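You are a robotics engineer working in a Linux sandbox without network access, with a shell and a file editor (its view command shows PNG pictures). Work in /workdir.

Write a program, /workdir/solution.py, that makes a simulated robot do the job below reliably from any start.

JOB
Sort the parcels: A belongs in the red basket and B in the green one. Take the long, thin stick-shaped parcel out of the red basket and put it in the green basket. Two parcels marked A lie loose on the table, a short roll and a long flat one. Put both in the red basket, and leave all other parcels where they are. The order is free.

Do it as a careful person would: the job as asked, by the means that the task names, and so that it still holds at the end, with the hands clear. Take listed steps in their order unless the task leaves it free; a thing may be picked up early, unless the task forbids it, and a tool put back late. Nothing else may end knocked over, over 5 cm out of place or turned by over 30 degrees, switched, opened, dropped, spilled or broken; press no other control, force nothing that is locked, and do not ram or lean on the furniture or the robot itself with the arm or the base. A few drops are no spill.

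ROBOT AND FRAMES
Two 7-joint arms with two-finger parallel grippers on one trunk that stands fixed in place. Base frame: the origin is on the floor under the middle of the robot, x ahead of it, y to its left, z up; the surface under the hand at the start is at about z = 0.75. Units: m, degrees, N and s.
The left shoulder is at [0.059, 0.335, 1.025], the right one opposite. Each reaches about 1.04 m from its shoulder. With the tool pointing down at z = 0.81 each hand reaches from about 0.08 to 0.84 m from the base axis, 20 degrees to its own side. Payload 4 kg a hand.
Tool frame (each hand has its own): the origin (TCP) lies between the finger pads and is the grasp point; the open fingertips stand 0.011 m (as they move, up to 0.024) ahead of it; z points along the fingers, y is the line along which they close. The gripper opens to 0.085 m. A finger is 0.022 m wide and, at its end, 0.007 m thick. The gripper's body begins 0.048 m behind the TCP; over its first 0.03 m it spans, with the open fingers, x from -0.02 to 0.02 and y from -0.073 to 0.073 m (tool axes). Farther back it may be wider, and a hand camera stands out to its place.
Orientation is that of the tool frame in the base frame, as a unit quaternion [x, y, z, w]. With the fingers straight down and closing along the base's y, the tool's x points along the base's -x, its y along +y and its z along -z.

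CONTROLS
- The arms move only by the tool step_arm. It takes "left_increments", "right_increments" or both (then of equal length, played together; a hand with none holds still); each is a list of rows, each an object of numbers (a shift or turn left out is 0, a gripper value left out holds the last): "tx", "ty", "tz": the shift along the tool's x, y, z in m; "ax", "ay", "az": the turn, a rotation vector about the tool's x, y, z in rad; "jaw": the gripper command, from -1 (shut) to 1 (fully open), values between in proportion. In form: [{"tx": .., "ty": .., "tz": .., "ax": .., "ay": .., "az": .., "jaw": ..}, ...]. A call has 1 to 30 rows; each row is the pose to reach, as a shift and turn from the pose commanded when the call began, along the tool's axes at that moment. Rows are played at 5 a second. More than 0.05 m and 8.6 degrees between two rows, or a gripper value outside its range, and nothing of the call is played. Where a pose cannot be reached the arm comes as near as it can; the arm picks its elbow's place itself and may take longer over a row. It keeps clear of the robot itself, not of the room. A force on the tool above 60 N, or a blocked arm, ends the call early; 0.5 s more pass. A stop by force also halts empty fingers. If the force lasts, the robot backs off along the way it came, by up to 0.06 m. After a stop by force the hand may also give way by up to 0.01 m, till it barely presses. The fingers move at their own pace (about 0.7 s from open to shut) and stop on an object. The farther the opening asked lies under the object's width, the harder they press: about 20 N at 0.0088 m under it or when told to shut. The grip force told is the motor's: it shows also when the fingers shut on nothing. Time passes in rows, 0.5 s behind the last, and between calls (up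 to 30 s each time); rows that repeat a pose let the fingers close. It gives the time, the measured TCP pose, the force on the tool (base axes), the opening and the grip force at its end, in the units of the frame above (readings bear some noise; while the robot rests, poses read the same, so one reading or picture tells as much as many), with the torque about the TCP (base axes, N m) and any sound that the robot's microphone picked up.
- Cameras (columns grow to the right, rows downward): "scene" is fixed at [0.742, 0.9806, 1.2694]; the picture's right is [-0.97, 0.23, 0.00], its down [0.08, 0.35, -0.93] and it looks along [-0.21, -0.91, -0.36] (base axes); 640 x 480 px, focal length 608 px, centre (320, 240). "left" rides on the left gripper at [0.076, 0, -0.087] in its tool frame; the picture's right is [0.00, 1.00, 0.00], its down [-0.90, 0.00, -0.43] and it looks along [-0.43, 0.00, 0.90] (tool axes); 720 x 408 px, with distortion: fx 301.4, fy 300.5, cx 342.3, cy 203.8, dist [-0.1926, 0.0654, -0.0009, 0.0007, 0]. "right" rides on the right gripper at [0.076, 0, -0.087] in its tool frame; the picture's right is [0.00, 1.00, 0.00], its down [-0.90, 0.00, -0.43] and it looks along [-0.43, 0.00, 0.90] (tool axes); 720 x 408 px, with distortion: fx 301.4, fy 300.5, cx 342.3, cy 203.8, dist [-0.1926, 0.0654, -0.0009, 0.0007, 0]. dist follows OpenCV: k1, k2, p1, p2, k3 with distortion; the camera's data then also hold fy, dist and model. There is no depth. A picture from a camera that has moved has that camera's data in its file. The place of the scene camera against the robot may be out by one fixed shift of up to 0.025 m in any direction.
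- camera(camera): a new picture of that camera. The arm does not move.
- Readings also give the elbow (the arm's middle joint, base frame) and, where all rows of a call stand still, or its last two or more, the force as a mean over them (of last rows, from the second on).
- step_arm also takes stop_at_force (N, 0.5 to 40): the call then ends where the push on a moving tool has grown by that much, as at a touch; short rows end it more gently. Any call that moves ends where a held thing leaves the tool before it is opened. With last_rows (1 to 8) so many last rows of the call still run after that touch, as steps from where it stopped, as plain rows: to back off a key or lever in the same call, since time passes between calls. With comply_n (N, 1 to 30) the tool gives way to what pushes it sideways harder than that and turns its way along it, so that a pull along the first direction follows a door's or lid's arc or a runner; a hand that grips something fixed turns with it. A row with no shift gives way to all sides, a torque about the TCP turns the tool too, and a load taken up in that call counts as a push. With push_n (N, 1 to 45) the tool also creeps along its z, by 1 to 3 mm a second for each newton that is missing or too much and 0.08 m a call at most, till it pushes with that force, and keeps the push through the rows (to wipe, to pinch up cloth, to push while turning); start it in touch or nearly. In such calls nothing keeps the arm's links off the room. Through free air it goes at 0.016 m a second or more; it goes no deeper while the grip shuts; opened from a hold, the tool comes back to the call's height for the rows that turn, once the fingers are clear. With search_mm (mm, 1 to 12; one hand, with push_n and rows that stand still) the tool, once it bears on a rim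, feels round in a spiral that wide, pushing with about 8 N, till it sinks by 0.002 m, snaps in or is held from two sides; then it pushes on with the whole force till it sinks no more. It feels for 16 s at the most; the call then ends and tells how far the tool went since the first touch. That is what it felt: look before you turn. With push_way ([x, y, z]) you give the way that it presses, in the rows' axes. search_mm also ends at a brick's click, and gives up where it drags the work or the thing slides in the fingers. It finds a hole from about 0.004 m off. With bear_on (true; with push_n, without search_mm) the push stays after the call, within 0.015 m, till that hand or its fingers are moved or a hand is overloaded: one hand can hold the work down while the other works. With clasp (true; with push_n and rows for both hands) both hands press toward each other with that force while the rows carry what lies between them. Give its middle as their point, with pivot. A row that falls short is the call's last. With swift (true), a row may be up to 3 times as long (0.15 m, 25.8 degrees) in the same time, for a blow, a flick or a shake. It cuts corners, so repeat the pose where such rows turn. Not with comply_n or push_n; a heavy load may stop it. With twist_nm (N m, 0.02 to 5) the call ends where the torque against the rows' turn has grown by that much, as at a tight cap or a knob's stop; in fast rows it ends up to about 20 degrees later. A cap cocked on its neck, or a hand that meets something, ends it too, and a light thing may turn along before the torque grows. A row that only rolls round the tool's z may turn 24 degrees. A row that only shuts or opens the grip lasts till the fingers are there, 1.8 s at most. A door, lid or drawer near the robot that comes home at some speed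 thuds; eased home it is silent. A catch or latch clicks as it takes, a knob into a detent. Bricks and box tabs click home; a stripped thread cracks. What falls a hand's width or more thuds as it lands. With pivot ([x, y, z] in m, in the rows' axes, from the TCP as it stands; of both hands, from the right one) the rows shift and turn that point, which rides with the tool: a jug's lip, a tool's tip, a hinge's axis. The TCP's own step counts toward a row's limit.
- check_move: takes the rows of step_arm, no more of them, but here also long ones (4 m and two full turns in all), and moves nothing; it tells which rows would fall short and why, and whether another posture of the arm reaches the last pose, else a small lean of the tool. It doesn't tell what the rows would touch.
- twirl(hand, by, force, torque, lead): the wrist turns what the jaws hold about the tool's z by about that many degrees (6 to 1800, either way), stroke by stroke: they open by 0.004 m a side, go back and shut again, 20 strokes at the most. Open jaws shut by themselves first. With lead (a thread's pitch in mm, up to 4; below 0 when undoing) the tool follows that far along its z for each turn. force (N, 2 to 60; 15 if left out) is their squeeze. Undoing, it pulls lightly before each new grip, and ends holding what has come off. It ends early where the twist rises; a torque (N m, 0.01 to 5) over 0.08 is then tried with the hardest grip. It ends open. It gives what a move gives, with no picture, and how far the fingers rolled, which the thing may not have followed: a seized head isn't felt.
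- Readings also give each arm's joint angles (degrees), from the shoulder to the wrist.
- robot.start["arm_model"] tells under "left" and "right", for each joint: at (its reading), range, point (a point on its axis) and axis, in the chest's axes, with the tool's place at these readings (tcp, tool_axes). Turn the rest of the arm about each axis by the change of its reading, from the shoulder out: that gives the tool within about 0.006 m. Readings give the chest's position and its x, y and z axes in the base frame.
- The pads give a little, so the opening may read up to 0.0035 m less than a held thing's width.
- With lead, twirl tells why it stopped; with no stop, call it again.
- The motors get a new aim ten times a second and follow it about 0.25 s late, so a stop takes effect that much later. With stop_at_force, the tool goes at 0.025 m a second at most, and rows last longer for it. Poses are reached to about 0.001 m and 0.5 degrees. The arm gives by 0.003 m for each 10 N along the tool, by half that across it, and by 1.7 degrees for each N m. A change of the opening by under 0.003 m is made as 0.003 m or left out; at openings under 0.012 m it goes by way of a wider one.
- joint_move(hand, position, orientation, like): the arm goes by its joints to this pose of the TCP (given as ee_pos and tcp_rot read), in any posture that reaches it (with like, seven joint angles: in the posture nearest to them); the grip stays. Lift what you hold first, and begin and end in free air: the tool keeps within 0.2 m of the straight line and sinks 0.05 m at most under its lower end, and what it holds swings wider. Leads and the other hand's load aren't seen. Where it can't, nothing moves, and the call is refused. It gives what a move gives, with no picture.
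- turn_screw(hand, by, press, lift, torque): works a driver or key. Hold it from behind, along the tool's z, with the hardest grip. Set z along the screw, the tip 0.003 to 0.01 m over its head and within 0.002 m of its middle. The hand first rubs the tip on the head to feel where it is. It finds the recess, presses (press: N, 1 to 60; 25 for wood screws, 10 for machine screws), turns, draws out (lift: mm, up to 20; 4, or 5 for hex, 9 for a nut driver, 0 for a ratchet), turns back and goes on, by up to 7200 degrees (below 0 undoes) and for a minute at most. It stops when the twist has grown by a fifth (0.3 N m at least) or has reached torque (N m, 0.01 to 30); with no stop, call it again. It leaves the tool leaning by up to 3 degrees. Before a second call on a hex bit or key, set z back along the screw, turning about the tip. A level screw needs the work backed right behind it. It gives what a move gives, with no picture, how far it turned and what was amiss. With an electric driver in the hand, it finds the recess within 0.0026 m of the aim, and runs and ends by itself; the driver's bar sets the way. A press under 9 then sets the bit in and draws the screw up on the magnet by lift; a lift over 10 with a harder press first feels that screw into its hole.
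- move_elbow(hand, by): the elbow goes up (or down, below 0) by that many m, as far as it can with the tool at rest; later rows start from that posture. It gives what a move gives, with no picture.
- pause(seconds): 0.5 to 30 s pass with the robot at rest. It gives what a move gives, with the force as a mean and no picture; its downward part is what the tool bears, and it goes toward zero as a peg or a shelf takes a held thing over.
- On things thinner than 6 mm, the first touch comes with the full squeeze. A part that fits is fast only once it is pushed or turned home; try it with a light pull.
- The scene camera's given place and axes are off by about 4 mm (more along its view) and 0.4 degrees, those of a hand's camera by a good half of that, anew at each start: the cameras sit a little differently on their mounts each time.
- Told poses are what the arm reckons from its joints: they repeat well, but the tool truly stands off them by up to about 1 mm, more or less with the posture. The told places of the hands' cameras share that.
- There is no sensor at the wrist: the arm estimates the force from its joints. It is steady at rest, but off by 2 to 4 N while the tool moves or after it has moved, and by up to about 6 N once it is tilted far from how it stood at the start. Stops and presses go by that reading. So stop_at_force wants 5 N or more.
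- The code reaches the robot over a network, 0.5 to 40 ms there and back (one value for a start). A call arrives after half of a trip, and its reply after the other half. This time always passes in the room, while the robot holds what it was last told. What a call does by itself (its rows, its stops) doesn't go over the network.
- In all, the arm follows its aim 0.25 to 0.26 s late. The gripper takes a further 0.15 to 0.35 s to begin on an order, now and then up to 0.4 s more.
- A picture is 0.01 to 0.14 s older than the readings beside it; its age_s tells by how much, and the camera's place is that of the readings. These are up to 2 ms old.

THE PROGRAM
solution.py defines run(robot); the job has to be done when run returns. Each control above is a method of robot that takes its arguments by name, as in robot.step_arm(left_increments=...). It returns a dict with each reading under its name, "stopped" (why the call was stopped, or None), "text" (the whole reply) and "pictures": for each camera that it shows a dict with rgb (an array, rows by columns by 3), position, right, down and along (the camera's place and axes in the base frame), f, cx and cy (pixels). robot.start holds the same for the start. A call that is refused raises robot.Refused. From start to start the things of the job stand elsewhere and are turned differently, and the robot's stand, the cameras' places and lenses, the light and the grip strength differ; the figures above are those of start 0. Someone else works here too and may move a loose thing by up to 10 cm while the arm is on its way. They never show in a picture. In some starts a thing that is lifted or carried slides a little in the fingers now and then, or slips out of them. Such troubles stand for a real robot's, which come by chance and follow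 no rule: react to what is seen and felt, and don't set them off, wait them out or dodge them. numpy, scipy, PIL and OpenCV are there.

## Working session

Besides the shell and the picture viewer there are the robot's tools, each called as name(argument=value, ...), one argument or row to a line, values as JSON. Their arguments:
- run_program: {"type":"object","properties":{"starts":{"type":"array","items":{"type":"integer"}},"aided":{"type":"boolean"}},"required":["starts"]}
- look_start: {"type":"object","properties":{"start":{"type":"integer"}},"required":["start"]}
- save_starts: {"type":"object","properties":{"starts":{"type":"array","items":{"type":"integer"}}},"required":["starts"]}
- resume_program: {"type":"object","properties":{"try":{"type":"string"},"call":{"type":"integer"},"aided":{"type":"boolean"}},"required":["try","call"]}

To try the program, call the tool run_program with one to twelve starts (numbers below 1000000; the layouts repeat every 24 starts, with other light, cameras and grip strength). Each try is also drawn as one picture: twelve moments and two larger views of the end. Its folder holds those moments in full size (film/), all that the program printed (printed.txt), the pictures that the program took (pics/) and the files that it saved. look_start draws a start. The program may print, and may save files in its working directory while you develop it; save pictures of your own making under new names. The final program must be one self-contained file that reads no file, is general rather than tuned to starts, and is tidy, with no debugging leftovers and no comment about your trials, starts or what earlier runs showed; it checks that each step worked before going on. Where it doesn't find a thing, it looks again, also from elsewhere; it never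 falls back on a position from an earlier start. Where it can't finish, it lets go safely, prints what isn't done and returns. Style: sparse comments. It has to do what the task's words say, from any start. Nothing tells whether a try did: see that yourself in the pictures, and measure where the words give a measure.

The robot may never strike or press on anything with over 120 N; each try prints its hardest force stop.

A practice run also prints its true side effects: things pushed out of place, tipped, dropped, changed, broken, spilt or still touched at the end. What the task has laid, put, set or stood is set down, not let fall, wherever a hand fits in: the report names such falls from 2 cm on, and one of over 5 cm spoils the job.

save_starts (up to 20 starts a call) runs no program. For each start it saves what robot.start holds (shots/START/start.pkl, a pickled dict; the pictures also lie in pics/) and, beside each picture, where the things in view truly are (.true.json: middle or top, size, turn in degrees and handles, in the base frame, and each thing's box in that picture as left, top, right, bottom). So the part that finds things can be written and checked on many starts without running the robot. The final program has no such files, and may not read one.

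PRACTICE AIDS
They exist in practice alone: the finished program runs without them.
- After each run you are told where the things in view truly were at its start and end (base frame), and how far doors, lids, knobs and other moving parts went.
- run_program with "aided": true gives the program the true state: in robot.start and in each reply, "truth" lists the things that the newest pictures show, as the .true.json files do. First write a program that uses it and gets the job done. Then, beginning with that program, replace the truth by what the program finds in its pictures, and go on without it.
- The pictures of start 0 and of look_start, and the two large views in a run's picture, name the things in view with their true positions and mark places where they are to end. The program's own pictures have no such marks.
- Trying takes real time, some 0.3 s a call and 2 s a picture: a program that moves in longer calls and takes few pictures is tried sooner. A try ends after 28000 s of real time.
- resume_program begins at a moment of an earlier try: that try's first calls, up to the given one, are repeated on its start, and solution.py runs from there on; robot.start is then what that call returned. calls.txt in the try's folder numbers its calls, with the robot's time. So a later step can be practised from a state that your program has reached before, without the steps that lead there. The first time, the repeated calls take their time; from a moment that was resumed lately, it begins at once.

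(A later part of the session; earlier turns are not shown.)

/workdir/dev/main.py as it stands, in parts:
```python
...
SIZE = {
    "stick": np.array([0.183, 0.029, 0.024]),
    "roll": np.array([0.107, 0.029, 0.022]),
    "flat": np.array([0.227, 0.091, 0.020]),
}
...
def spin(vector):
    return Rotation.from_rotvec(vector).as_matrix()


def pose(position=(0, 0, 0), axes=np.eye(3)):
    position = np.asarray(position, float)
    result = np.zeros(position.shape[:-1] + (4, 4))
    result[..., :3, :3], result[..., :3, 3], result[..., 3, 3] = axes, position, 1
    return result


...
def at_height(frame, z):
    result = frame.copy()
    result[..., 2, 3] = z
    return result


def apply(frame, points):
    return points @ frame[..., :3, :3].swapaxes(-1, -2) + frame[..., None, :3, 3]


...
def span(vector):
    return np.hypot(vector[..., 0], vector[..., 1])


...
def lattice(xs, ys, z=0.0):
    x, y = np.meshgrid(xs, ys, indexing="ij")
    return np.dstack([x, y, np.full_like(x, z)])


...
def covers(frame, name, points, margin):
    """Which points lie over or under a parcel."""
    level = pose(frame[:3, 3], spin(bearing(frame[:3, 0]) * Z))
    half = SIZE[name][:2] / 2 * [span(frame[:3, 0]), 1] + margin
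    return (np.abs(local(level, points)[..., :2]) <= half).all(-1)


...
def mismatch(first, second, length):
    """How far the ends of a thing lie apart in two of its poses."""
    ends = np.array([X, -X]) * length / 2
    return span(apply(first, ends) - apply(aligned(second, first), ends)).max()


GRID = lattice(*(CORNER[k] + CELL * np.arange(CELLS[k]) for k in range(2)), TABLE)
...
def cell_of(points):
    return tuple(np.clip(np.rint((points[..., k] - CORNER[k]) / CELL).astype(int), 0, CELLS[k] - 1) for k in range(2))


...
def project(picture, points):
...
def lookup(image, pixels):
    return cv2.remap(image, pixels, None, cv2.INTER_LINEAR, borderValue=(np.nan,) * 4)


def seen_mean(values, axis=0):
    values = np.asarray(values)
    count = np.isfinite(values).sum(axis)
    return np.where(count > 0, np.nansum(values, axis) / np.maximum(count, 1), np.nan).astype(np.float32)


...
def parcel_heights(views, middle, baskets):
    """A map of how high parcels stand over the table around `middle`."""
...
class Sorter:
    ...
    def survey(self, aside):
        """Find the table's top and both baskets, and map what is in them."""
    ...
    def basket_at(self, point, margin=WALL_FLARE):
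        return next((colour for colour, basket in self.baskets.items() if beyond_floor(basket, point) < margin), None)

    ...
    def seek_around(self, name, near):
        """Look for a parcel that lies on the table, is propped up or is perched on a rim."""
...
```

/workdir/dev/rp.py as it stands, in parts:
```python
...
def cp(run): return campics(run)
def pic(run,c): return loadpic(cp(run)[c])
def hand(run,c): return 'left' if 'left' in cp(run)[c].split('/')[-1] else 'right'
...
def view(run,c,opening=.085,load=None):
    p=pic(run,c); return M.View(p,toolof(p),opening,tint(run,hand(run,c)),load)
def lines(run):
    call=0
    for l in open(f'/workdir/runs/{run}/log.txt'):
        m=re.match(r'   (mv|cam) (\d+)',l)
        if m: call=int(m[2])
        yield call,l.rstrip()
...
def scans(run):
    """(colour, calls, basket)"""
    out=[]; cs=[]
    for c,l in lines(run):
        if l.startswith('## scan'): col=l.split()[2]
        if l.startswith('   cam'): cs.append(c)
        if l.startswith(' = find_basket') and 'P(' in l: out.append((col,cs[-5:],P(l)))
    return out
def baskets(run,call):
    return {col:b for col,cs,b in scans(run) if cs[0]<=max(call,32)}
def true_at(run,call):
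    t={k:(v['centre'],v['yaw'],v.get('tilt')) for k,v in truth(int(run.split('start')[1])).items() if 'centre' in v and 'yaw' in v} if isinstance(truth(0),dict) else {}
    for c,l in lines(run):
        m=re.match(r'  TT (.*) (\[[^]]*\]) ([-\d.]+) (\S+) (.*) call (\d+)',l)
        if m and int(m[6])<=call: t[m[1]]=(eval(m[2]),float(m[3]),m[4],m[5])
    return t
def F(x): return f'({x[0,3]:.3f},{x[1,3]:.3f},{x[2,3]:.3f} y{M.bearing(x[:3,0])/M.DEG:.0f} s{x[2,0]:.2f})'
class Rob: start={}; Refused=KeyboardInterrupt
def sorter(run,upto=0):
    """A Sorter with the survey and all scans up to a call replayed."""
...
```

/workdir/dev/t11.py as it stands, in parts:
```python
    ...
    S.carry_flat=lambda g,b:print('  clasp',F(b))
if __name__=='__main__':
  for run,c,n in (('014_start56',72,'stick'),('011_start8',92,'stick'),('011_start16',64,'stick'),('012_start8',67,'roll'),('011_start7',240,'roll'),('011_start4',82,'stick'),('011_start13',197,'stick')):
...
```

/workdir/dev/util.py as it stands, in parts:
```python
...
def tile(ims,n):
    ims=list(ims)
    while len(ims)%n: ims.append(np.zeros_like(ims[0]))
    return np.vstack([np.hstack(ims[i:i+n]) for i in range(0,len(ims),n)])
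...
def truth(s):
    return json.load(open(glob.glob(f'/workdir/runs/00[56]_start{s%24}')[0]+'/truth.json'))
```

```bash
cd /workdir/dev && ls; cat rp.py; cat ed.py; cat util.py; cat instr.py; cat dropf.py; cat mk.sh; cat sm.py; cat lg.py; cat tr.sh; ls /workdir /workdir/runs 2>/dev/null | head -50
```

```text
base.py
drop.py
dropf.py
e1.py
ed.py
instr.py
lg.py
lg.sh
main.py
main_v1.py
main_v2.py
main_v3.py
mk.sh
p1.py
p2.py
rp.py
sm.py
st.py
t1.py
t10.py
t11.py
t12.py
t13.py
t13b.py
t14.py
t15.py
t16.py
t17.py
t2.py
t3.py
t4.py
t5.py
t6.py
t7.py
t8.py
t9.py
tr.sh
util.py
x1.py
x2.py
x2c.py
from util import *
import main as M, functools
@functools.lru_cache(None)
def cp(run): return campics(run)
def pic(run,c): return loadpic(cp(run)[c])
def hand(run,c): return 'left' if 'left' in cp(run)[c].split('/')[-1] else 'right'
@functools.lru_cache(None)
def tint(run,h): return M.wood_tint([pic(run,c) for c in sorted(cp(run))[:4] if hand(run,c)==h])
def view(run,c,opening=.085,load=None):
    p=pic(run,c); return M.View(p,toolof(p),opening,tint(run,hand(run,c)),load)
def lines(run):
    call=0
    for l in open(f'/workdir/runs/{run}/log.txt'):
        m=re.match(r'   (mv|cam) (\d+)',l)
        if m: call=int(m[2])
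        yield call,l.rstrip()
def P(s):
    m=re.search(r'P\(([-\d.]+),([-\d.]+),([-\d.]+) y([-\d]+) s([-\d.]+)',s); x,y,z,a,sl=map(float,m.groups())
    return M.pose([x,y,z],M.spin(a*M.DEG*M.Z)@M.spin(-np.arcsin(sl)*M.Y))
def scans(run):
    """(colour, calls, basket)"""
    out=[]; cs=[]
    for c,l in lines(run):
        if l.startswith('## scan'): col=l.split()[2]
        if l.startswith('   cam'): cs.append(c)
        if l.startswith(' = find_basket') and 'P(' in l: out.append((col,cs[-5:],P(l)))
    return out
def baskets(run,call):
    return {col:b for col,cs,b in scans(run) if cs[0]<=max(call,32)}
def true_at(run,call):
    t={k:(v['centre'],v['yaw'],v.get('tilt')) for k,v in truth(int(run.split('start')[1])).items() if 'centre' in v and 'yaw' in v} if isinstance(truth(0),dict) else {}
    for c,l in lines(run):
        m=re.match(r'  TT (.*) (\[[^]]*\]) ([-\d.]+) (\S+) (.*) call (\d+)',l)
        if m and int(m[6])<=call: t[m[1]]=(eval(m[2]),float(m[3]),m[4],m[5])
    return t
def F(x): return f'({x[0,3]:.3f},{x[1,3]:.3f},{x[2,3]:.3f} y{M.bearing(x[:3,0])/M.DEG:.0f} s{x[2,0]:.2f})'
class Rob: start={}; Refused=KeyboardInterrupt
def sorter(run,upto=0):
    """A Sorter with the survey and all scans up to a call replayed."""
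    S=M.Sorter(Rob()); S.arms.miss=lambda g:0
    S.overview=lambda a:[view(run,c) for c in sorted(cp(run))[:4]]
    sc=scans(run); first=[i for i,s in enumerate(sc) if s[0]=='red'][0]
    S.scan=lambda c,a=0:None; S.survey(0); del S.scan
    for i,s in enumerate(sc):
        if i in (first-1,first) or (i>first and s[1][-1]<=upto): rescan(S,run,s)
    return S
def rescan(S,run,s):
    S.baskets[s[0]]=s[2]; S.look=lambda *a:(view(run,k) for k in s[1]); S.scan(s[0])
class Ed:
    def __init__(s,p='/workdir/dev/main.py'): s.p=p; s.s=open(p).read()
    def rep(s,a,b):
        assert s.s.count(a)==1,(s.s.count(a),a); s.s=s.s.replace(a,b)
    def between(s,a,b,new):
        assert s.s.count(a)==1,(s.s.count(a),a); i=s.s.index(a); j=s.s.index(b,i); s.s=s.s[:i]+new+s.s[j:]
    def save(s): open(s.p,'w').write(s.s)
import json,glob,pickle,numpy as np,cv2
def load(s):
    th={}
    for f in glob.glob(f'/workdir/shots/{s}/pics/*.true.json'):
        for t in json.load(open(f))['things']: th[t['name']]=t
    return pickle.load(open(f'/workdir/shots/{s}/start.pkl','rb')),th
def loadpic(p):
    c=json.load(open(p[:-4]+'.json')); c['rgb']=cv2.imread(p)[:,:,::-1].copy()
    for k in ('position','right','down','along'): c[k]=np.array(c[k])
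    return c
def project(c,P):
    d=np.asarray(P,float)-c['position']
    z=d@c['along']; zz=np.maximum(z,1e-3); x=d@c['right']/zz; y=d@c['down']/zz
    if c.get('dist') is not None:
        k1,k2,p1,p2,k3=c['dist']; r2=x*x+y*y
        k=1+r2*(k1+r2*(k2+r2*k3))
        x,y=x*k+2*p1*x*y+p2*(r2+2*x*x), y*k+p1*(r2+2*y*y)+2*p2*x*y
    u=c['f']*x+c['cx']; v=c.get('fy',c['f'])*y+c['cy']
    return np.stack([np.where(z>1e-3,u,-1e4),np.where(z>1e-3,v,-1e4)],-1)
def ortho(c,ctr,yaw,L,W,z,res):
    a=np.arange(-L/2,L/2,res); b=np.arange(W/2,-W/2,-res)
    A,B=np.meshgrid(a,b); cs,sn=np.cos(np.radians(yaw)),np.sin(np.radians(yaw))
    P=np.stack([ctr[0]+A*cs-B*sn,ctr[1]+A*sn+B*cs,np.full_like(A,z)],-1)
    uv=np.clip(project(c,P),-1e4,1e4).astype(np.float32)
    return cv2.remap(np.ascontiguousarray(c['rgb'][:,:,::-1]),uv[...,0],uv[...,1],cv2.INTER_CUBIC)
def tile(ims,n):
    ims=list(ims)
    while len(ims)%n: ims.append(np.zeros_like(ims[0]))
    return np.vstack([np.hstack(ims[i:i+n]) for i in range(0,len(ims),n)])
def dataset(s):
    r=glob.glob(f'/workdir/runs/00[56]_start{s}')[0]
    th=json.load(open(r+'/truth.json'))
    return {h:[loadpic(p) for p in sorted(glob.glob(r+f'/pics/*_{h}.png'))] for h in('left','right','scene')},th
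GOOD=[s for s in range(24) if s not in(2,6,14,15,18)]
import re
def campics(run):
    """call number -> picture path"""
    calls=[int(l.split()[0]) for l in open(f'/workdir/runs/{run}/calls.txt') if l.strip().endswith('camera')]
    pics=sorted([p for p in glob.glob(f'/workdir/runs/{run}/pics/*.png') if not p.split('/')[-1].startswith('000_')],key=lambda p:int(p.split('/')[-1].split('_')[0]))
    return dict(zip(calls[-len(pics):],pics))
def sheet(items,out='/tmp/v.png',n=2):
    ims=[]
    for run,c in items:
        im=cv2.resize(cv2.imread(campics(run)[c]),(720,408)); cv2.putText(im,f'{run} {c}',(5,20),0,.6,(0,255,255),2); ims.append(im)
    cv2.imwrite(out,tile(ims,n))
def toolof(p):
    R=np.stack([p['right'],p['down'],p['along']],1)@np.array([[0,1,0],[-.9026,0,-.4305],[-.4305,0,.9026]])
    T=np.eye(4); T[:3,:3]=R; T[:3,3]=p['position']-R@np.array([0.076,0,-0.087]); return T
def truth(s):
    return json.load(open(glob.glob(f'/workdir/runs/00[56]_start{s%24}')[0]+'/truth.json'))


import time as _time
_log=open('log.txt','w'); _S={}
def _f(x):
    if isinstance(x,np.ndarray):
        if x.shape==(4,4):
            if x[2,2]<0: l,y=lean_and_yaw(x[:3,:3]); return f'T({x[0,3]:.3f},{x[1,3]:.3f},{x[2,3]:.3f} y{y/DEG:.0f} l{np.linalg.norm(l)/DEG:.0f})'
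            return f'P({x[0,3]:.3f},{x[1,3]:.3f},{x[2,3]:.3f} y{bearing(x[:3,0])/DEG:.0f} s{x[2,0]:.2f})'
        return str(np.round(x,3).tolist()) if x.size<5 else '.'
    if isinstance(x,Grip): return f'Grip({x.cost:.2f} {x.hand} {_f(x.frame)} w{x.opening:.3f} {x.kind})'
    if isinstance(x,(float,np.floating)): return f'{x:.3f}'
    if isinstance(x,(list,tuple)): return '['+','.join(map(_f,x))+']' if len(x)<5 else f'<{len(x)}>'
    if isinstance(x,dict): return '{'+','.join(f'{k}:{_f(v)}' for k,v in x.items())+'}'
    if x is None or isinstance(x,(str,int,bool,np.bool_)): return str(x)
    return '.'
def _w(*a): print(*a,file=_log,flush=True)
def _wrap(owner,n,pre=False,args=True):
    f=owner[n] if isinstance(owner,dict) else getattr(owner,n)
    def g(*a,**k):
        t=_time.process_time(); s=' '.join(x for x in map(_f,a) if x!='.') if args else ''
        if pre: _w('##',n,s,'call',_S.get('n'))
        try: r=f(*a,**k)
        except Exception as e:
            if not getattr(e,'told',0): e.told=1; _w('!!',n,s,repr(e)[:200],'call',_S.get('n'))
            raise
        if n=='move':
            st=a[0].state; _w('   mv',_S['n'],st['t'],s,_f(k),'->',' '.join(f"{_f(a[0].tool(h))} F{st[h+'_force']} w{st[h+'_width']} g{st[h+'_finger_force']} j{[round(j) for j in st[h+'_joint angles']]}" for h in a[1]),r and r[:90] or '')
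        elif not pre: _w(' =',n,s,'->',_f(r),f'{_time.process_time()-t:.1f}s')
        return r
    owner.__setitem__(n,g) if isinstance(owner,dict) else setattr(owner,n,g)
for _n in 'deliver carry slide carry_flat scan free_up take_back withdraw overview unclasp set_down'.split(): _wrap(Sorter,_n,True)
for _n in 'locate confirm confirm_basket doubt seek_around seek_in_basket'.split(): _wrap(Sorter,_n)
for _n in 'move straighten'.split(): _wrap(Arms,_n)
for _n in 'find_basket find_lying find_ridge plan_carry plan_clasp plan_slide grasp_options shows_wood'.split(): _wrap(globals(),_n,args=False)
class _R:
    def __init__(s,r): s.r=r; s.start=r.start; s.Refused=r.Refused; _S['n']=0; _S['ey']=0
    def __getattr__(s,n):
        def g(**k):
            _S['n']+=1
            try: o=getattr(s.r,n)(**k)
            except s.Refused as e: _w('!! refused',n,str(e)[:300]); raise
            for t in o.get('truth') or []:
                if 'centre' in t and 'yaw' in t and _S.get(t['name'],None)!=(v:=(t['centre'],t['yaw'],t.get('tilt'))):
                    old=_S.get(t['name']); _S[t['name']]=v
                    if old and (np.abs(np.array(old[0])-v[0]).max()>.003 or abs(old[1]-v[1])>3): _w('  TT',t['name'],*v,t.get('foot_top_z'),'call',_S['n'])
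            if n=='camera': _w('   cam',_S['n'],k['camera'],np.round(o['pictures'][k['camera']]['position'],4).tolist())
            else:
                _S['ey']=min(_S['ey'],o['right_elbow'][1])
                x=[l for l in o['text'].split('\n') if not l.startswith(('t:','left_','right_','chest','left joints','right joints')) and 'changed by as much' not in l]
                if x: _w('  ?? call',_S['n'],' | '.join(x)[:400])
            return o
        return g
_run=run
def run(robot):
    _run(_R(robot)); _w('END elbow',_S['ey'],'cpu',round(_time.process_time()),'MB',__import__('resource').getrusage(0).ru_maxrss//1000)

_mv=Arms.move; _carry=Sorter.carry; _D={'stick':1,'roll':1}
def _c(self,name,*a):
    _D['s']=self; _D['name']=name
    _D.setdefault('rng',np.random.default_rng(int(self.arms.robot.start['pictures']['left']['rgb'].astype(int).sum())))
    return _carry(self,name,*a)
def _m(self,goals,jaws=None,**k):
    name=_D.get('name')
    if k.get('turn')==6 and k.get('hold')==2 and _D[name]>0:
        (hand,goal),=goals.items(); p=apply(_D['s'].parcels['flat'],_D['rng'].uniform(-1,1,(1,3))*[.08,.025,0])[0]
        g=pose([*p[:2],TRAVEL],goal[:3,:3])
        if np.isfinite(strain(hand,g)):
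            _D[name]-=1
            if not _mv(self,{hand:g},None,**k):
                g={hand:at_height(g,.835)}; _mv(self,g,None,step=.005,stop_at_force=7); g={hand:self.tool(hand)}
                _w('## DROP',name,_f(g)); _mv(self,g,{hand:.045},hold=4); self.rise([hand]); _mv(self,{hand:self.tool(hand)},{hand:0},hold=4)
            return 'dropped'
    return _mv(self,goals,jaws,**k)
Arms.move=_m; Sorter.carry=_c
cd /workdir/dev; cat main.py instr.py > ../solution.py; python3 -c "import main"
# short story of a run
import sys,re,glob,os
from rp import lines,true_at
for a in sys.argv[1:]:
  for d in sorted(glob.glob(f'/workdir/runs/{a}')):
    run=os.path.basename(d); o=[]
    for c,l in lines(run):
        m=re.match(r' = locate (\w+) -> (None|P\((.*)\))',l)
        if m:
            s=f"L{m[1][0]} {m[3]}"
            if not m[3]: s+=f'@{c} '+str([v[:3] for k,v in true_at(run,c).items() if m[1] in k and 'small' not in k])
        elif re.match(r'## (DROP|carry|slide|take_back|overview)',l): s=l.split()[1].replace('overview','ov')
        elif l.startswith('!!') and 'dropped' not in l: s='!'+re.sub(r'.*?(Setback|(?=\w+Error)|(?=refused))','',l,1)[:48]+f'@{c}'
        elif l.startswith(' = doubt'): s='refuted'
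        elif l.startswith('END'): s=l[l.index('cpu'):]
        else: continue
        s=re.sub(r' s-?0.00','',s); s=re.sub(r'\b0\.','.',s); s=re.sub(r',\.76\d','',s)
        if 'no hand can get' in s and len(o)>2 and 'no hand can get' in o[-2]: o.pop(); continue
        o.append(s)
    print(run[4:]+':','|'.join(o[1:]))
import sys,re
for d in sys.argv[1:]:
    lo=0
    if ':' in d: d,lo=d.split(':'); lo=int(lo)
    print('---',d); out=[]; call=0
    for l in open(f'/workdir/runs/{d}/log.txt'):
        l=l.rstrip()
        m=re.match(r'   (mv|cam) (\d+)',l)
        if m: call=int(m[2])
        if call<lo or not re.match(r'##|!!|END|  \?\?|  TT| = locate',l) or re.match(r'## (scan|set_down|unclasp|withdraw|deliver)',l) or "Setback('dropped')" in l: continue
        if l.startswith('!!') and 'left the tool' in l: continue
        l=re.sub(r' s-?0.00','',l); l=re.sub(r' [\d.]+s$','',l); l=re.sub(r'Grip\(([\d.]+) (\w)\w+ T\([^ ]* y([-\d]+) l(\d+)\) w[\d.]+ (\([^)]*\)|\w+)\)',r'G(\1 \2 y\3 l\4)',l)
        l=re.sub(r'^!! (\w+) .*Setback',r'!! \1 ',l); l=re.sub(r'; the commanded.*','',l); l=re.sub(r'\b0\.','.',l); l=l.replace(' parcel','').replace(' call ','@').replace(' = locate ','L ').replace(' -> ',' ').replace(', ',',')
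        out.append(l.strip()[:150])
    print(' | '.join(out))
# troubles only
for d in /workdir/runs/$1*; do echo "$(basename $d): $(grep -E '^!!|thud|END|free_up|take_back' $d/log.txt | sed -E 's/\{[^}]*\}//g; s/; the commanded.*//; s/Grip\([^)]*\)[^)]*\)\)?//g' | cut -c1-130 | tr '\n' '|')"; done
/workdir:
dev
ls_true.py
pics
runs
shots
solution.py
start0

/workdir/runs:
003_start0
004_start0
005_start0
005_start1
005_start10
005_start11
005_start2
005_start3
005_start4
005_start5
005_start6
005_start7
005_start8
005_start9
006_start12
006_start13
006_start14
006_start15
006_start16
006_start17
006_start18
006_start19
006_start20
006_start21
006_start22
006_start23
007_start0
008_start0
009_start0
010_start25
010_start26
010_start27
010_start28
010_start29
010_start30
010_start31
010_start32
010_start33
010_start34
010_start35
```

```bash
cd /workdir/dev && cat t9.py; cat t15.py; cat drop.py
```

```text
from rp import *
import sys
fr=M.find_ridge; fl=M.find_lying; out=[]
def g(*a,**k): r=fr(*a,**k); out.append(f'R{r[0]:.2f}'); return r
M.find_ridge=g
bo=M.best_of
def b(x): r=bo(x); out.append(f'L{r[0]:.2f}'); return r
M.best_of=b
for run in sys.argv[1:]:
    S=sorter(run); sc={s[1][-1]:s for s in scans(run)}; cams=[]; print('==',run)
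    for c,l in lines(run):
        if l.startswith('## deliver'): name=l.split()[2]
        if l.startswith('   cam'): cams.append(c)
        if 'find_basket' in l and c in sc and c>32: rescan(S,run,sc[c])
        if l.startswith(' = locate') and 'None' not in l: S.parcels[name]=P(l); S.astray.discard(name)
        if 'find_ridge' in l:
            out.clear()
            if c in sc: f=S.seek_in_basket(name,sc[c][0]); k=sc[c][0]
            else:
                S.look=lambda *a:(view(run,k) for k in cams[-5:]); S.astray.add(name); p=pic(run,cams[-5]); k='table'
                f=S.seek_around(name,p['position']+[.04,0,0])
            t=[v for n,v in true_at(run,c).items() if name in n][0]
            err=None if f is None else M.mismatch(M.pose(t[0],M.spin(t[1]*M.DEG*M.Z)),f,M.SIZE[name][0])
            ctr=sc[c][2][:3,3] if c in sc else p['position']; inb=S.basket_at(np.array(t[0]))
            should=(inb==k) if c in sc else (inb is None and M.span(ctr-t[0])<.18)
            if f is not None and out[0][1:]>'0.6' and err<.009: continue
            if f is not None or should or max(o[1:] for o in out)>'0.22': print(c,name,k,*out,'MISS' if f is None and should else '-' if f is None else f'err {err*1e3:.0f} dz {(f[2,3]-t[0][2])*1e3:.0f}',end=' | ')
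    print()
from rp import *
import os
for d in sorted(glob.glob('/workdir/runs/01[456]_start*')):
    run=os.path.basename(d); cs=[]; out=[]
    for c,l in lines(run):
        if l.startswith('   cam'): cs.append(c)
        m=re.match(r' = seek_around (\w+) (\[[^]]*\]) -> (\S+)',l)
        if m and len(cs)>=5 and cs[-1]-cs[-5]==8:
            vs=[view(run,k) for k in cs[-5:]]; near=eval(m[2]); B=baskets(run,c)
            for n in ('stick','roll'):
                s,f=M.find_lying(vs,n,M.pose([*near[:2],.885]),.18); b=min(M.beyond_floor(x,f[:3,3]) for x in B.values())
                if s>.15: out.append(f'{c}{n[0]} {s:.2f} b{b:.3f} {F(f)[1:-7]}')
            out.append('.')
        if m: cs=[]
    if out: print(run,*out,flush=True)

_mv=Arms.move; _carry=Sorter.carry; _D={'stick':2,'roll':2}
def _c(self,name,*a):
    _D['s']=self; _D['name']=name
    _D.setdefault('rng',np.random.default_rng(int(self.arms.robot.start['pictures']['left']['rgb'].astype(int).sum())))
    return _carry(self,name,*a)
def _m(self,goals,jaws=None,**k):
    name=_D.get('name')
    if k.get('turn')==6 and k.get('hold')==2 and _D[name]>0:
        (hand,goal),=goals.items(); a=self.tool(hand); ends=[]
        for f in (a,goal):
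            (lean,yaw),ahead=lean_and_yaw(f[:3,:3]),bearing(f[:3,3]-SHOULDER[hand]); ends.append(np.r_[f[:3,3],lean,ahead+wrap(yaw-ahead)])
        vs=np.linspace(*ends,60)
        ok=np.any([np.abs(beyond_floor(b,vs[:,:3])-.025)<.055 for b in _D['s'].baskets.values()],0)
        if ok.any():
            _D[name]-=1; v=vs[_D['rng'].choice(np.where(ok)[0])]; g={hand:pose(v[:3],spin(v[3:6])@downward(v[6]))}
            if not _mv(self,g,None,**k):
                _w('## DROP',name,_f(g)); _mv(self,g,{hand:.045},hold=4); _mv(self,g,{hand:0},hold=4)
            return 'dropped'
    return _mv(self,goals,jaws,**k)
Arms.move=_m; Sorter.carry=_c
```

```bash
cd /workdir/dev && ls /workdir/runs | sed 's/_start.*//' | sort | uniq -c | tr '\n' ' '; cat > t18.py <<'E'
from rp import *
import os
runs=[os.path.basename(d) for d in sorted(glob.glob('/workdir/runs/01[1-2]_start*')+glob.glob('/workdir/runs/02[34]_start*')+glob.glob('/workdir/runs/013_start*'))]
for run in runs:
    try:
        S=M.Sorter(Rob()); S.arms.miss=lambda g:0
        S.overview=lambda a:[view(run,c) for c in sorted(cp(run))[:4]]
        S.scan=lambda c,a=0:None; S.spot=lambda *a:None; S.survey(0)
        p=M.GRID[S.inset>0]
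        print(run,int(run.split('start')[1])%24,np.round(p.min(0)[:2],3),np.round(p.max(0)[:2],3))
    except Exception as e: print(run,repr(e))
E
python3 -W ignore t18.py; python3 -c "
from util import *
t=truth(11); print({k:{a:b for a,b in v.items() if a!='box'} for k,v in t.items()})"
```

```text
      1 003       1 004      12 005      12 006       1 007       1 008       1 009      12 010      10 011       1 012      10 013      10 014       1 015      10 016       1 017       1 018       1 019       1 020       1 021       1 022      10 023       6 024 011_start1 1 [ 0.39  -0.686] [1.162 0.856]
011_start11 11 [ 0.296 -0.636] [1.058 0.87 ]
011_start13 13 [ 0.34  -0.626] [1.11  0.872]
011_start16 16 [ 0.292 -0.682] [1.056 0.852]
011_start22 22 [ 0.344 -0.68 ] [1.102 0.854]
011_start3 3 [ 0.346 -0.638] [1.112 0.872]
011_start4 4 [ 0.342 -0.732] [1.104 0.836]
011_start5 5 [ 0.344 -0.68 ] [1.108 0.85 ]
011_start7 7 [ 0.346 -0.682] [1.106 0.852]
011_start8 8 [ 0.342 -0.732] [1.104 0.832]
012_start8 8 [ 0.342 -0.732] [1.104 0.83 ]
013_start37 13 [ 0.342 -0.632] [1.104 0.87 ]
013_start38 14 [ 0.342 -0.684] [1.104 0.852]
013_start39 15 [ 0.286 -0.63 ] [1.048 0.872]
013_start40 16 [ 0.292 -0.682] [1.056 0.852]
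013_start41 17 [ 0.346 -0.632] [1.11  0.874]
013_start42 18 [ 0.342 -0.732] [1.104 0.826]
013_start43 19 [ 0.342 -0.73 ] [1.1  0.83]
013_start44 20 [ 0.296 -0.682] [1.058 0.85 ]
013_start45 21 [ 0.34 -0.68] [1.1   0.854]
013_start46 22 [ 0.344 -0.684] [1.104 0.85 ]
023_start57 9 [ 0.29  -0.732] [1.06  0.838]
023_start58 10 [ 0.296 -0.632] [1.058 0.876]
023_start59 11 [ 0.296 -0.628] [1.058 0.876]
023_start60 12 [ 0.394 -0.728] [1.16 0.83]
023_start61 13 [ 0.342 -0.636] [1.104 0.866]
023_start62 14 [ 0.342 -0.68 ] [1.104 0.844]
023_start63 15 [ 0.294 -0.638] [1.056 0.87 ]
023_start64 16 [ 0.292 -0.686] [1.056 0.856]
023_start65 17 [ 0.34  -0.634] [1.106 0.868]
023_start66 18 [ 0.344 -0.726] [1.104 0.828]
024_start11 11 [ 0.296 -0.636] [1.06 0.87]
024_start12 12 [ 0.392 -0.74 ] [1.158 0.83 ]
024_start13 13 [ 0.34  -0.624] [1.112 0.874]
024_start14 14 [ 0.344 -0.682] [1.104 0.85 ]
024_start16 16 [ 0.292 -0.682] [1.056 0.852]
024_start9 9 [ 0.294 -0.736] [1.058 0.838]
{'thin stick parcel': {'name': 'thin stick parcel', 'centre': [0.694, 0.184, 0.766], 'size': [0.183, 0.029, 0.024], 'yaw': -20.0, 'tilt': 180, 'foot_top_z': [0.754, 0.778]}, 'green basket': {'name': 'green basket', 'top': [0.703, -0.402, 0.754], 'size': [0.32, 0.244], 'yaw': 76.0}, 'long flat parcel': {'name': 'long flat parcel', 'centre': [0.406, 0.199, 0.76], 'size': [0.227, 0.091, 0.02], 'yaw': 150.0, 'tilt': 0, 'foot_top_z': [0.75, 0.77]}, 'red basket': {'name': 'red basket', 'centre': [0.713, 0.245, 0.81], 'size': [0.394, 0.314, 0.12], 'yaw': -91.0, 'tilt': 0, 'foot_top_z': [0.75, 0.87]}, 'short roll parcel': {'name': 'short roll parcel', 'centre': [0.323, -0.164, 0.761], 'size': [0.107, 0.029, 0.022], 'yaw': 60.0, 'tilt': 0, 'foot_top_z': [0.75, 0.772]}, 'square parcel': {'name': 'square parcel', 'centre':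 [0.648, 0.126, 0.77], 'size': [0.077, 0.073, 0.032], 'yaw': -96.0, 'tilt': 180, 'foot_top_z': [0.754, 0.786]}, 'small flat parcel': {'name': 'small flat parcel', 'centre': [0.63, 0.313, 0.761], 'size': [0.105, 0.055, 0.015], 'yaw': -109.0, 'tilt': 180, 'foot_top_z': [0.754, 0.769]}, 'big parcel': {'name': 'big parcel', 'centre': [0.774, 0.297, 0.786], 'size': [0.19, 0.126, 0.064], 'yaw': -92.0, 'tilt': 180, 'foot_top_z': [0.754, 0.818]}, 'tiny parcel': {'name': 'tiny parcel', 'centre': [0.734, 0.119, 0.761], 'size': [0.073, 0.033, 0.014], 'yaw': -2.0, 'tilt': 180, 'foot_top_z': [0.754, 0.768]}, 'parcel 2041 4531': {'name': 'parcel 2041 4531', 'centre': [0.624, -0.481, 0.775], 'size': [0.102, 0.073, 0.042], 'yaw': 81.0, 'tilt': 0, 'foot_top_z': [0.754, 0.796]}, 'parcel 4253 8915': {'name': 'parcel 4253 8915', 'centre': [0.736, -0.508, 0.771], 'size': [0.109, 0.06, 0.034], 'yaw': 74.0, 'tilt': 0, 'foot_top_z': [0.754, 0.788]}}
```

```bash
cd /workdir/dev && python3 -c "
from util import *
ims=[cv2.imread(glob.glob(f'/workdir/runs/024_start{s}/pics/000_scene.png')[0]) for s in (9,11,12,13)]
cv2.imwrite('/tmp/v.png',tile(ims,2))"
```

```text
(no output)
```

View /tmp/v.png

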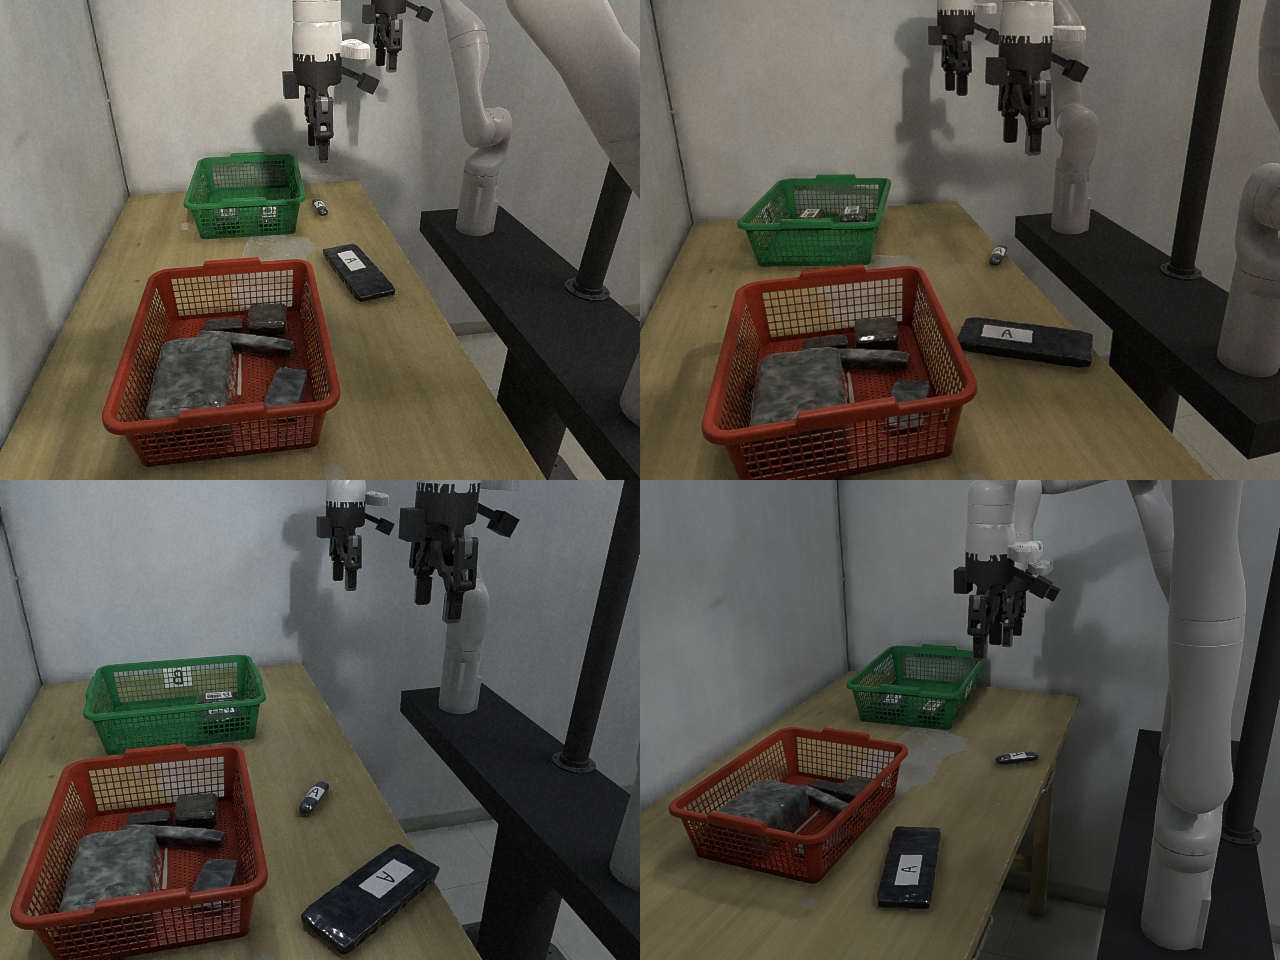

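```bash
cd /workdir/dev && nproc && free -g | head -2 && cat > t19.py <<'E'
# replay every table search of the aided runs
from rp import *
import sys,os,multiprocessing as mp
cv2.setNumThreads(1)
def tr(run,c,name): return [v for n,v in true_at(run,c).items() if name in n and 'small' not in n][0]
def job(run):
    out=[]; res=[]
    fr=M.find_ridge
    def g(*a,**k): r=fr(*a,**k); out.append(f'R{r[0]:.2f}'); return r
    M.find_ridge=g
    S=sorter(run); sc={s[1][-1]:s for s in scans(run)}; cams=[]; seen=set()
    ft=S.find_on_table
    def h(*a,**k): r=ft(*a,**k); out[:]=[f'T{r[0]:.2f}']; return r
    S.find_on_table=h
    for c,l in lines(run):
        if l.startswith('## deliver'): name=l.split()[2]
        if l.startswith('   cam'): cams.append(c)
        if 'find_basket' in l and c in sc: S.baskets[sc[c][0]]=sc[c][2]
        m=re.match(r' = seek_around (\w+) (\[[^]]*\]) -> (\S+)',l)
        if m:
            cs=[cams[-1]]
            while len(cs)<5 and cs[0]-2 in cams and hand(run,cs[0]-2)==hand(run,cs[-1]) and abs(pic(run,cs[0]-2)['position'][2]-1.07)<.012: cs.insert(0,cs[0]-2)
            near=np.array(eval(m[2])); t=tr(run,c,name)
            key=(name,tuple(np.round(near[:2]/.02)),tuple(np.round(np.array(t[0])/.01)))
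            cams=[]
            if key in seen: continue
            seen.add(key)
            for n in M.HOME:
                u=tr(run,c,n); S.parcels[n]=M.pose(u[0],M.spin(u[1]*M.DEG*M.Z))
            S.astray={name}
            if name=='roll' and S.basket_at(S.parcels['stick'][:3,3])!='green': S.astray.add('stick')
            S.look=lambda *a:(view(run,k) for k in cs)
            try: f=S.seek_around(name,near)
            except Exception as e: res.append(f'{c}{name[0]} n{len(cs)} {out} {e!r}'[:80]); continue
            T=M.pose(t[0],M.spin(t[1]*M.DEG*M.Z))
            err=None if f is None else M.mismatch(T,f,M.SIZE[name][0])
            should=S.basket_at(T[:3,3],0) is None and M.span(near-t[0])<.18
            onflat='*' if name!='flat' and M.covers(S.parcels['flat'],'flat',T[:3,3],.02) and t[0][2]>.768 else ''
            if f is not None and err<.009 and out[0]>'T0.7' and not onflat: res.append('.'); continue
            if f is None and not should and max(o[1:] for o in out)<'0.33': res.append(','); continue
            res.append(f'\n   {c}{name[0]}{onflat} {" ".join(out)} '+('MISS '+F(T) if f is None and should else '-' if f is None else f'err {err*1e3:.0f} dz {(f[2,3]-t[0][2])*1e3:.0f}'+(' PHANTOM '+F(f) if err>.03 else '')))
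    M.find_ridge=fr
    return run+' '+''.join(res)
runs=[os.path.basename(d) for a in sys.argv[1:] for d in sorted(glob.glob('/workdir/runs/'+a))]
with mp.Pool(int(os.environ.get('J',4))) as p:
    for r in p.imap(job,runs): print(r,flush=True)
E
time OMP_NUM_THREADS=1 timeout 570 python3 -W ignore t19.py '024_*'
```

```text
2
               total        used        free      shared  buff/cache   available
Mem:               3           0           3           0           0           3
024_start11 
   64s T0.29 R0.08 MISS (0.463,0.023,0.012 y-165 s0.00),
   114s T0.35 R0.12 -,,,,,,,,,
   1858r T0.26 R0.06 err 372 dz 123 PHANTOM (0.543,0.091,0.884 y-62 s0.00)
   1882r T0.20 R0.36 -
   1931r T0.53 err 312 dz 0 PHANTOM (0.268,0.131,0.761 y-49 s0.00)
   1956r T0.30 R0.33 -
   2026r T0.29 R0.36 err 395 dz 0 PHANTOM (0.340,0.201,0.761 y-31 s0.00)
   2050r T0.64 err 311 dz 0 PHANTOM (0.284,0.133,0.761 y-90 s0.00)
   2076r T0.37 R0.15 -..,,,
024_start12 
   64s T0.53 err 16 dz -13.
   136r* T0.65 err 241 dz -22 PHANTOM (0.383,0.149,0.761 y-91 s0.00),
   525r* T0.09 R0.34 -
   563r* T0.42 R0.04 -,,,,
   614r* T0.06 R0.12 MISS (0.517,0.282,0.783 y-30 s0.00),
   634r* T0.58 err 214 dz -22 PHANTOM (0.386,0.183,0.761 y-85 s0.00)
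   660r* T0.34 R0.14 MISS (0.517,0.282,0.783 y-30 s0.00)..
   826r* T0.35 R0.00 -
   865r* T0.08 R0.40 err 138 dz 76 PHANTOM (0.679,0.120,0.884 y-79 s0.00),
024_start13 
   64s* T0.31 R0.17 MISS (0.527,0.233,0.785 y-89 s0.00)
   103s* T0.30 R0.11 MISS (0.527,0.233,0.785 y-89 s0.00)
   113s* T0.33 R0.15 MISS (0.527,0.233,0.785 y-89 s0.00),,,,,,,.....
   361r* T0.63 err 230 dz -20 PHANTOM (0.534,0.164,0.761 y-89 s0.00)
   386r* T0.47 R0.46 err 154 dz 4 PHANTOM (0.529,0.258,0.785 y-63 s0.00)
   411r* T0.61 err 229 dz -20 PHANTOM (0.536,0.166,0.761 y-90 s0.00)
   461r* T0.63 err 229 dz -20 PHANTOM (0.535,0.166,0.761 y91 s0.00)
   561r* T0.62 err 228 dz -20 PHANTOM (0.534,0.166,0.761 y-90 s0.00)...,..
   786r* T0.15 R0.19 err 148 dz 78 PHANTOM (0.637,0.237,0.884 y-69 s0.00)
   819r* T0.34 R0.00 -,,
   873r* T0.08 R0.51 -
   883r* T0.14 R0.46 err 117 dz 78 PHANTOM (0.770,0.278,0.884 y-72 s0.19),,,
024_start14 
   94s* T0.29 R0.24 MISS (0.505,0.105,0.782 y-44 s0.00)
   133s* T0.29 R0.21 MISS (0.505,0.105,0.782 y-44 s0.00)
   143s* T0.16 R0.19 MISS (0.505,0.105,0.782 y-44 s0.00),,
   175s* T0.26 R0.34 -,,,,
   226s* T0.30 R0.37 -.....,
   804s* T0.30 R0.43 -.
024_start16 
   64s* T0.52 err 214 dz -20 PHANTOM (0.285,0.351,0.762 y89 s0.00)
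   90s* T0.40 R0.47 err 19 dz -4
   181s* T0.37 R0.17 MISS (0.425,0.331,0.782 y-39 s0.00)
   191s* T0.22 R0.24 MISS (0.425,0.331,0.782 y-39 s0.00),,,,,,
   264s* T0.33 R0.43 -
   274s* T0.30 R0.35 -.
   367r* T0.53 err 171 dz -20 PHANTOM (0.269,0.216,0.761 y61 s0.00)
   392r* T0.59 err 240 dz -20 PHANTOM (0.283,0.165,0.761 y-90 s0.00)
   417r* T0.37 R0.27 MISS (0.414,0.277,0.781 y168 s0.00)
   456r* T0.56 err 216 dz -20 PHANTOM (0.282,0.208,0.761 y-91 s0.00)
   481r* T0.60 err 239 dz -20 PHANTOM (0.282,0.167,0.761 y-90 s0.00)
   692r* T0.55 err 276 dz -20 PHANTOM (0.273,0.105,0.761 y-72 s0.00)
   718r* T0.35 R0.08 -..
   1487r* T0.35 R0.10 -
024_start9 
   55s* T0.71 err 132 dz -55 PHANTOM (0.356,-0.274,0.762 y-67 s0.00).
   121r* T1.00 err 91 dz -55 PHANTOM (0.358,-0.113,0.761 y-93 s0.00)...
real	4m16.619s
user	7m45.983s
sys	0m10.178s
```

```bash
cd /workdir/dev && cat > t20.py <<'E'
from rp import *
def tr(run,c,name): u=[v for n,v in true_at(run,c).items() if name in n and 'small' not in n][0]; return M.pose(u[0],M.spin(u[1]*M.DEG*M.Z))
CASES=[('024_start12',136,'roll'),('024_start12',614,'roll'),('024_start12',660,'roll'),('024_start13',64,'stick'),('024_start13',113,'stick'),('024_start13',361,'roll'),('024_start14',94,'stick'),('024_start14',143,'stick'),('024_start16',64,'stick'),('024_start16',191,'stick'),('024_start16',367,'roll'),('024_start16',417,'roll')]
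if __name__=='__main__':
    ims=[]
    for run,c,n in CASES:
        vs=[view(run,k) for k in range(c-8,c+1,2)]; fl=tr(run,c,'flat')
        pts=M.apply(M.at_height(fl,.785),M.lattice(np.arange(-.14,.14,.001),np.arange(-.11,.11,.001)))
        col=M.seen_mean([M.lookup(v.colour,M.project(v.picture,pts)) for v in vs])
        im=np.clip((np.nan_to_num(col)-3)/2.4*255,0,255).astype(np.uint8)[...,::-1].copy()
        h=M.parcel_heights(vs,fl[:3,3],baskets(run,c))[M.cell_of(pts)]
        cv2.putText(im,f'{run[-2:]} {c}',(3,14),0,.5,(0,0,255),1)
        ims+=[im,cv2.applyColorMap(np.clip(h/.06*255,0,255).astype(np.uint8),cv2.COLORMAP_JET)]
    cv2.imwrite('/tmp/v.png',tile(ims,6))
E
python3 -W ignore t20.py
```

```text
(no output)
```

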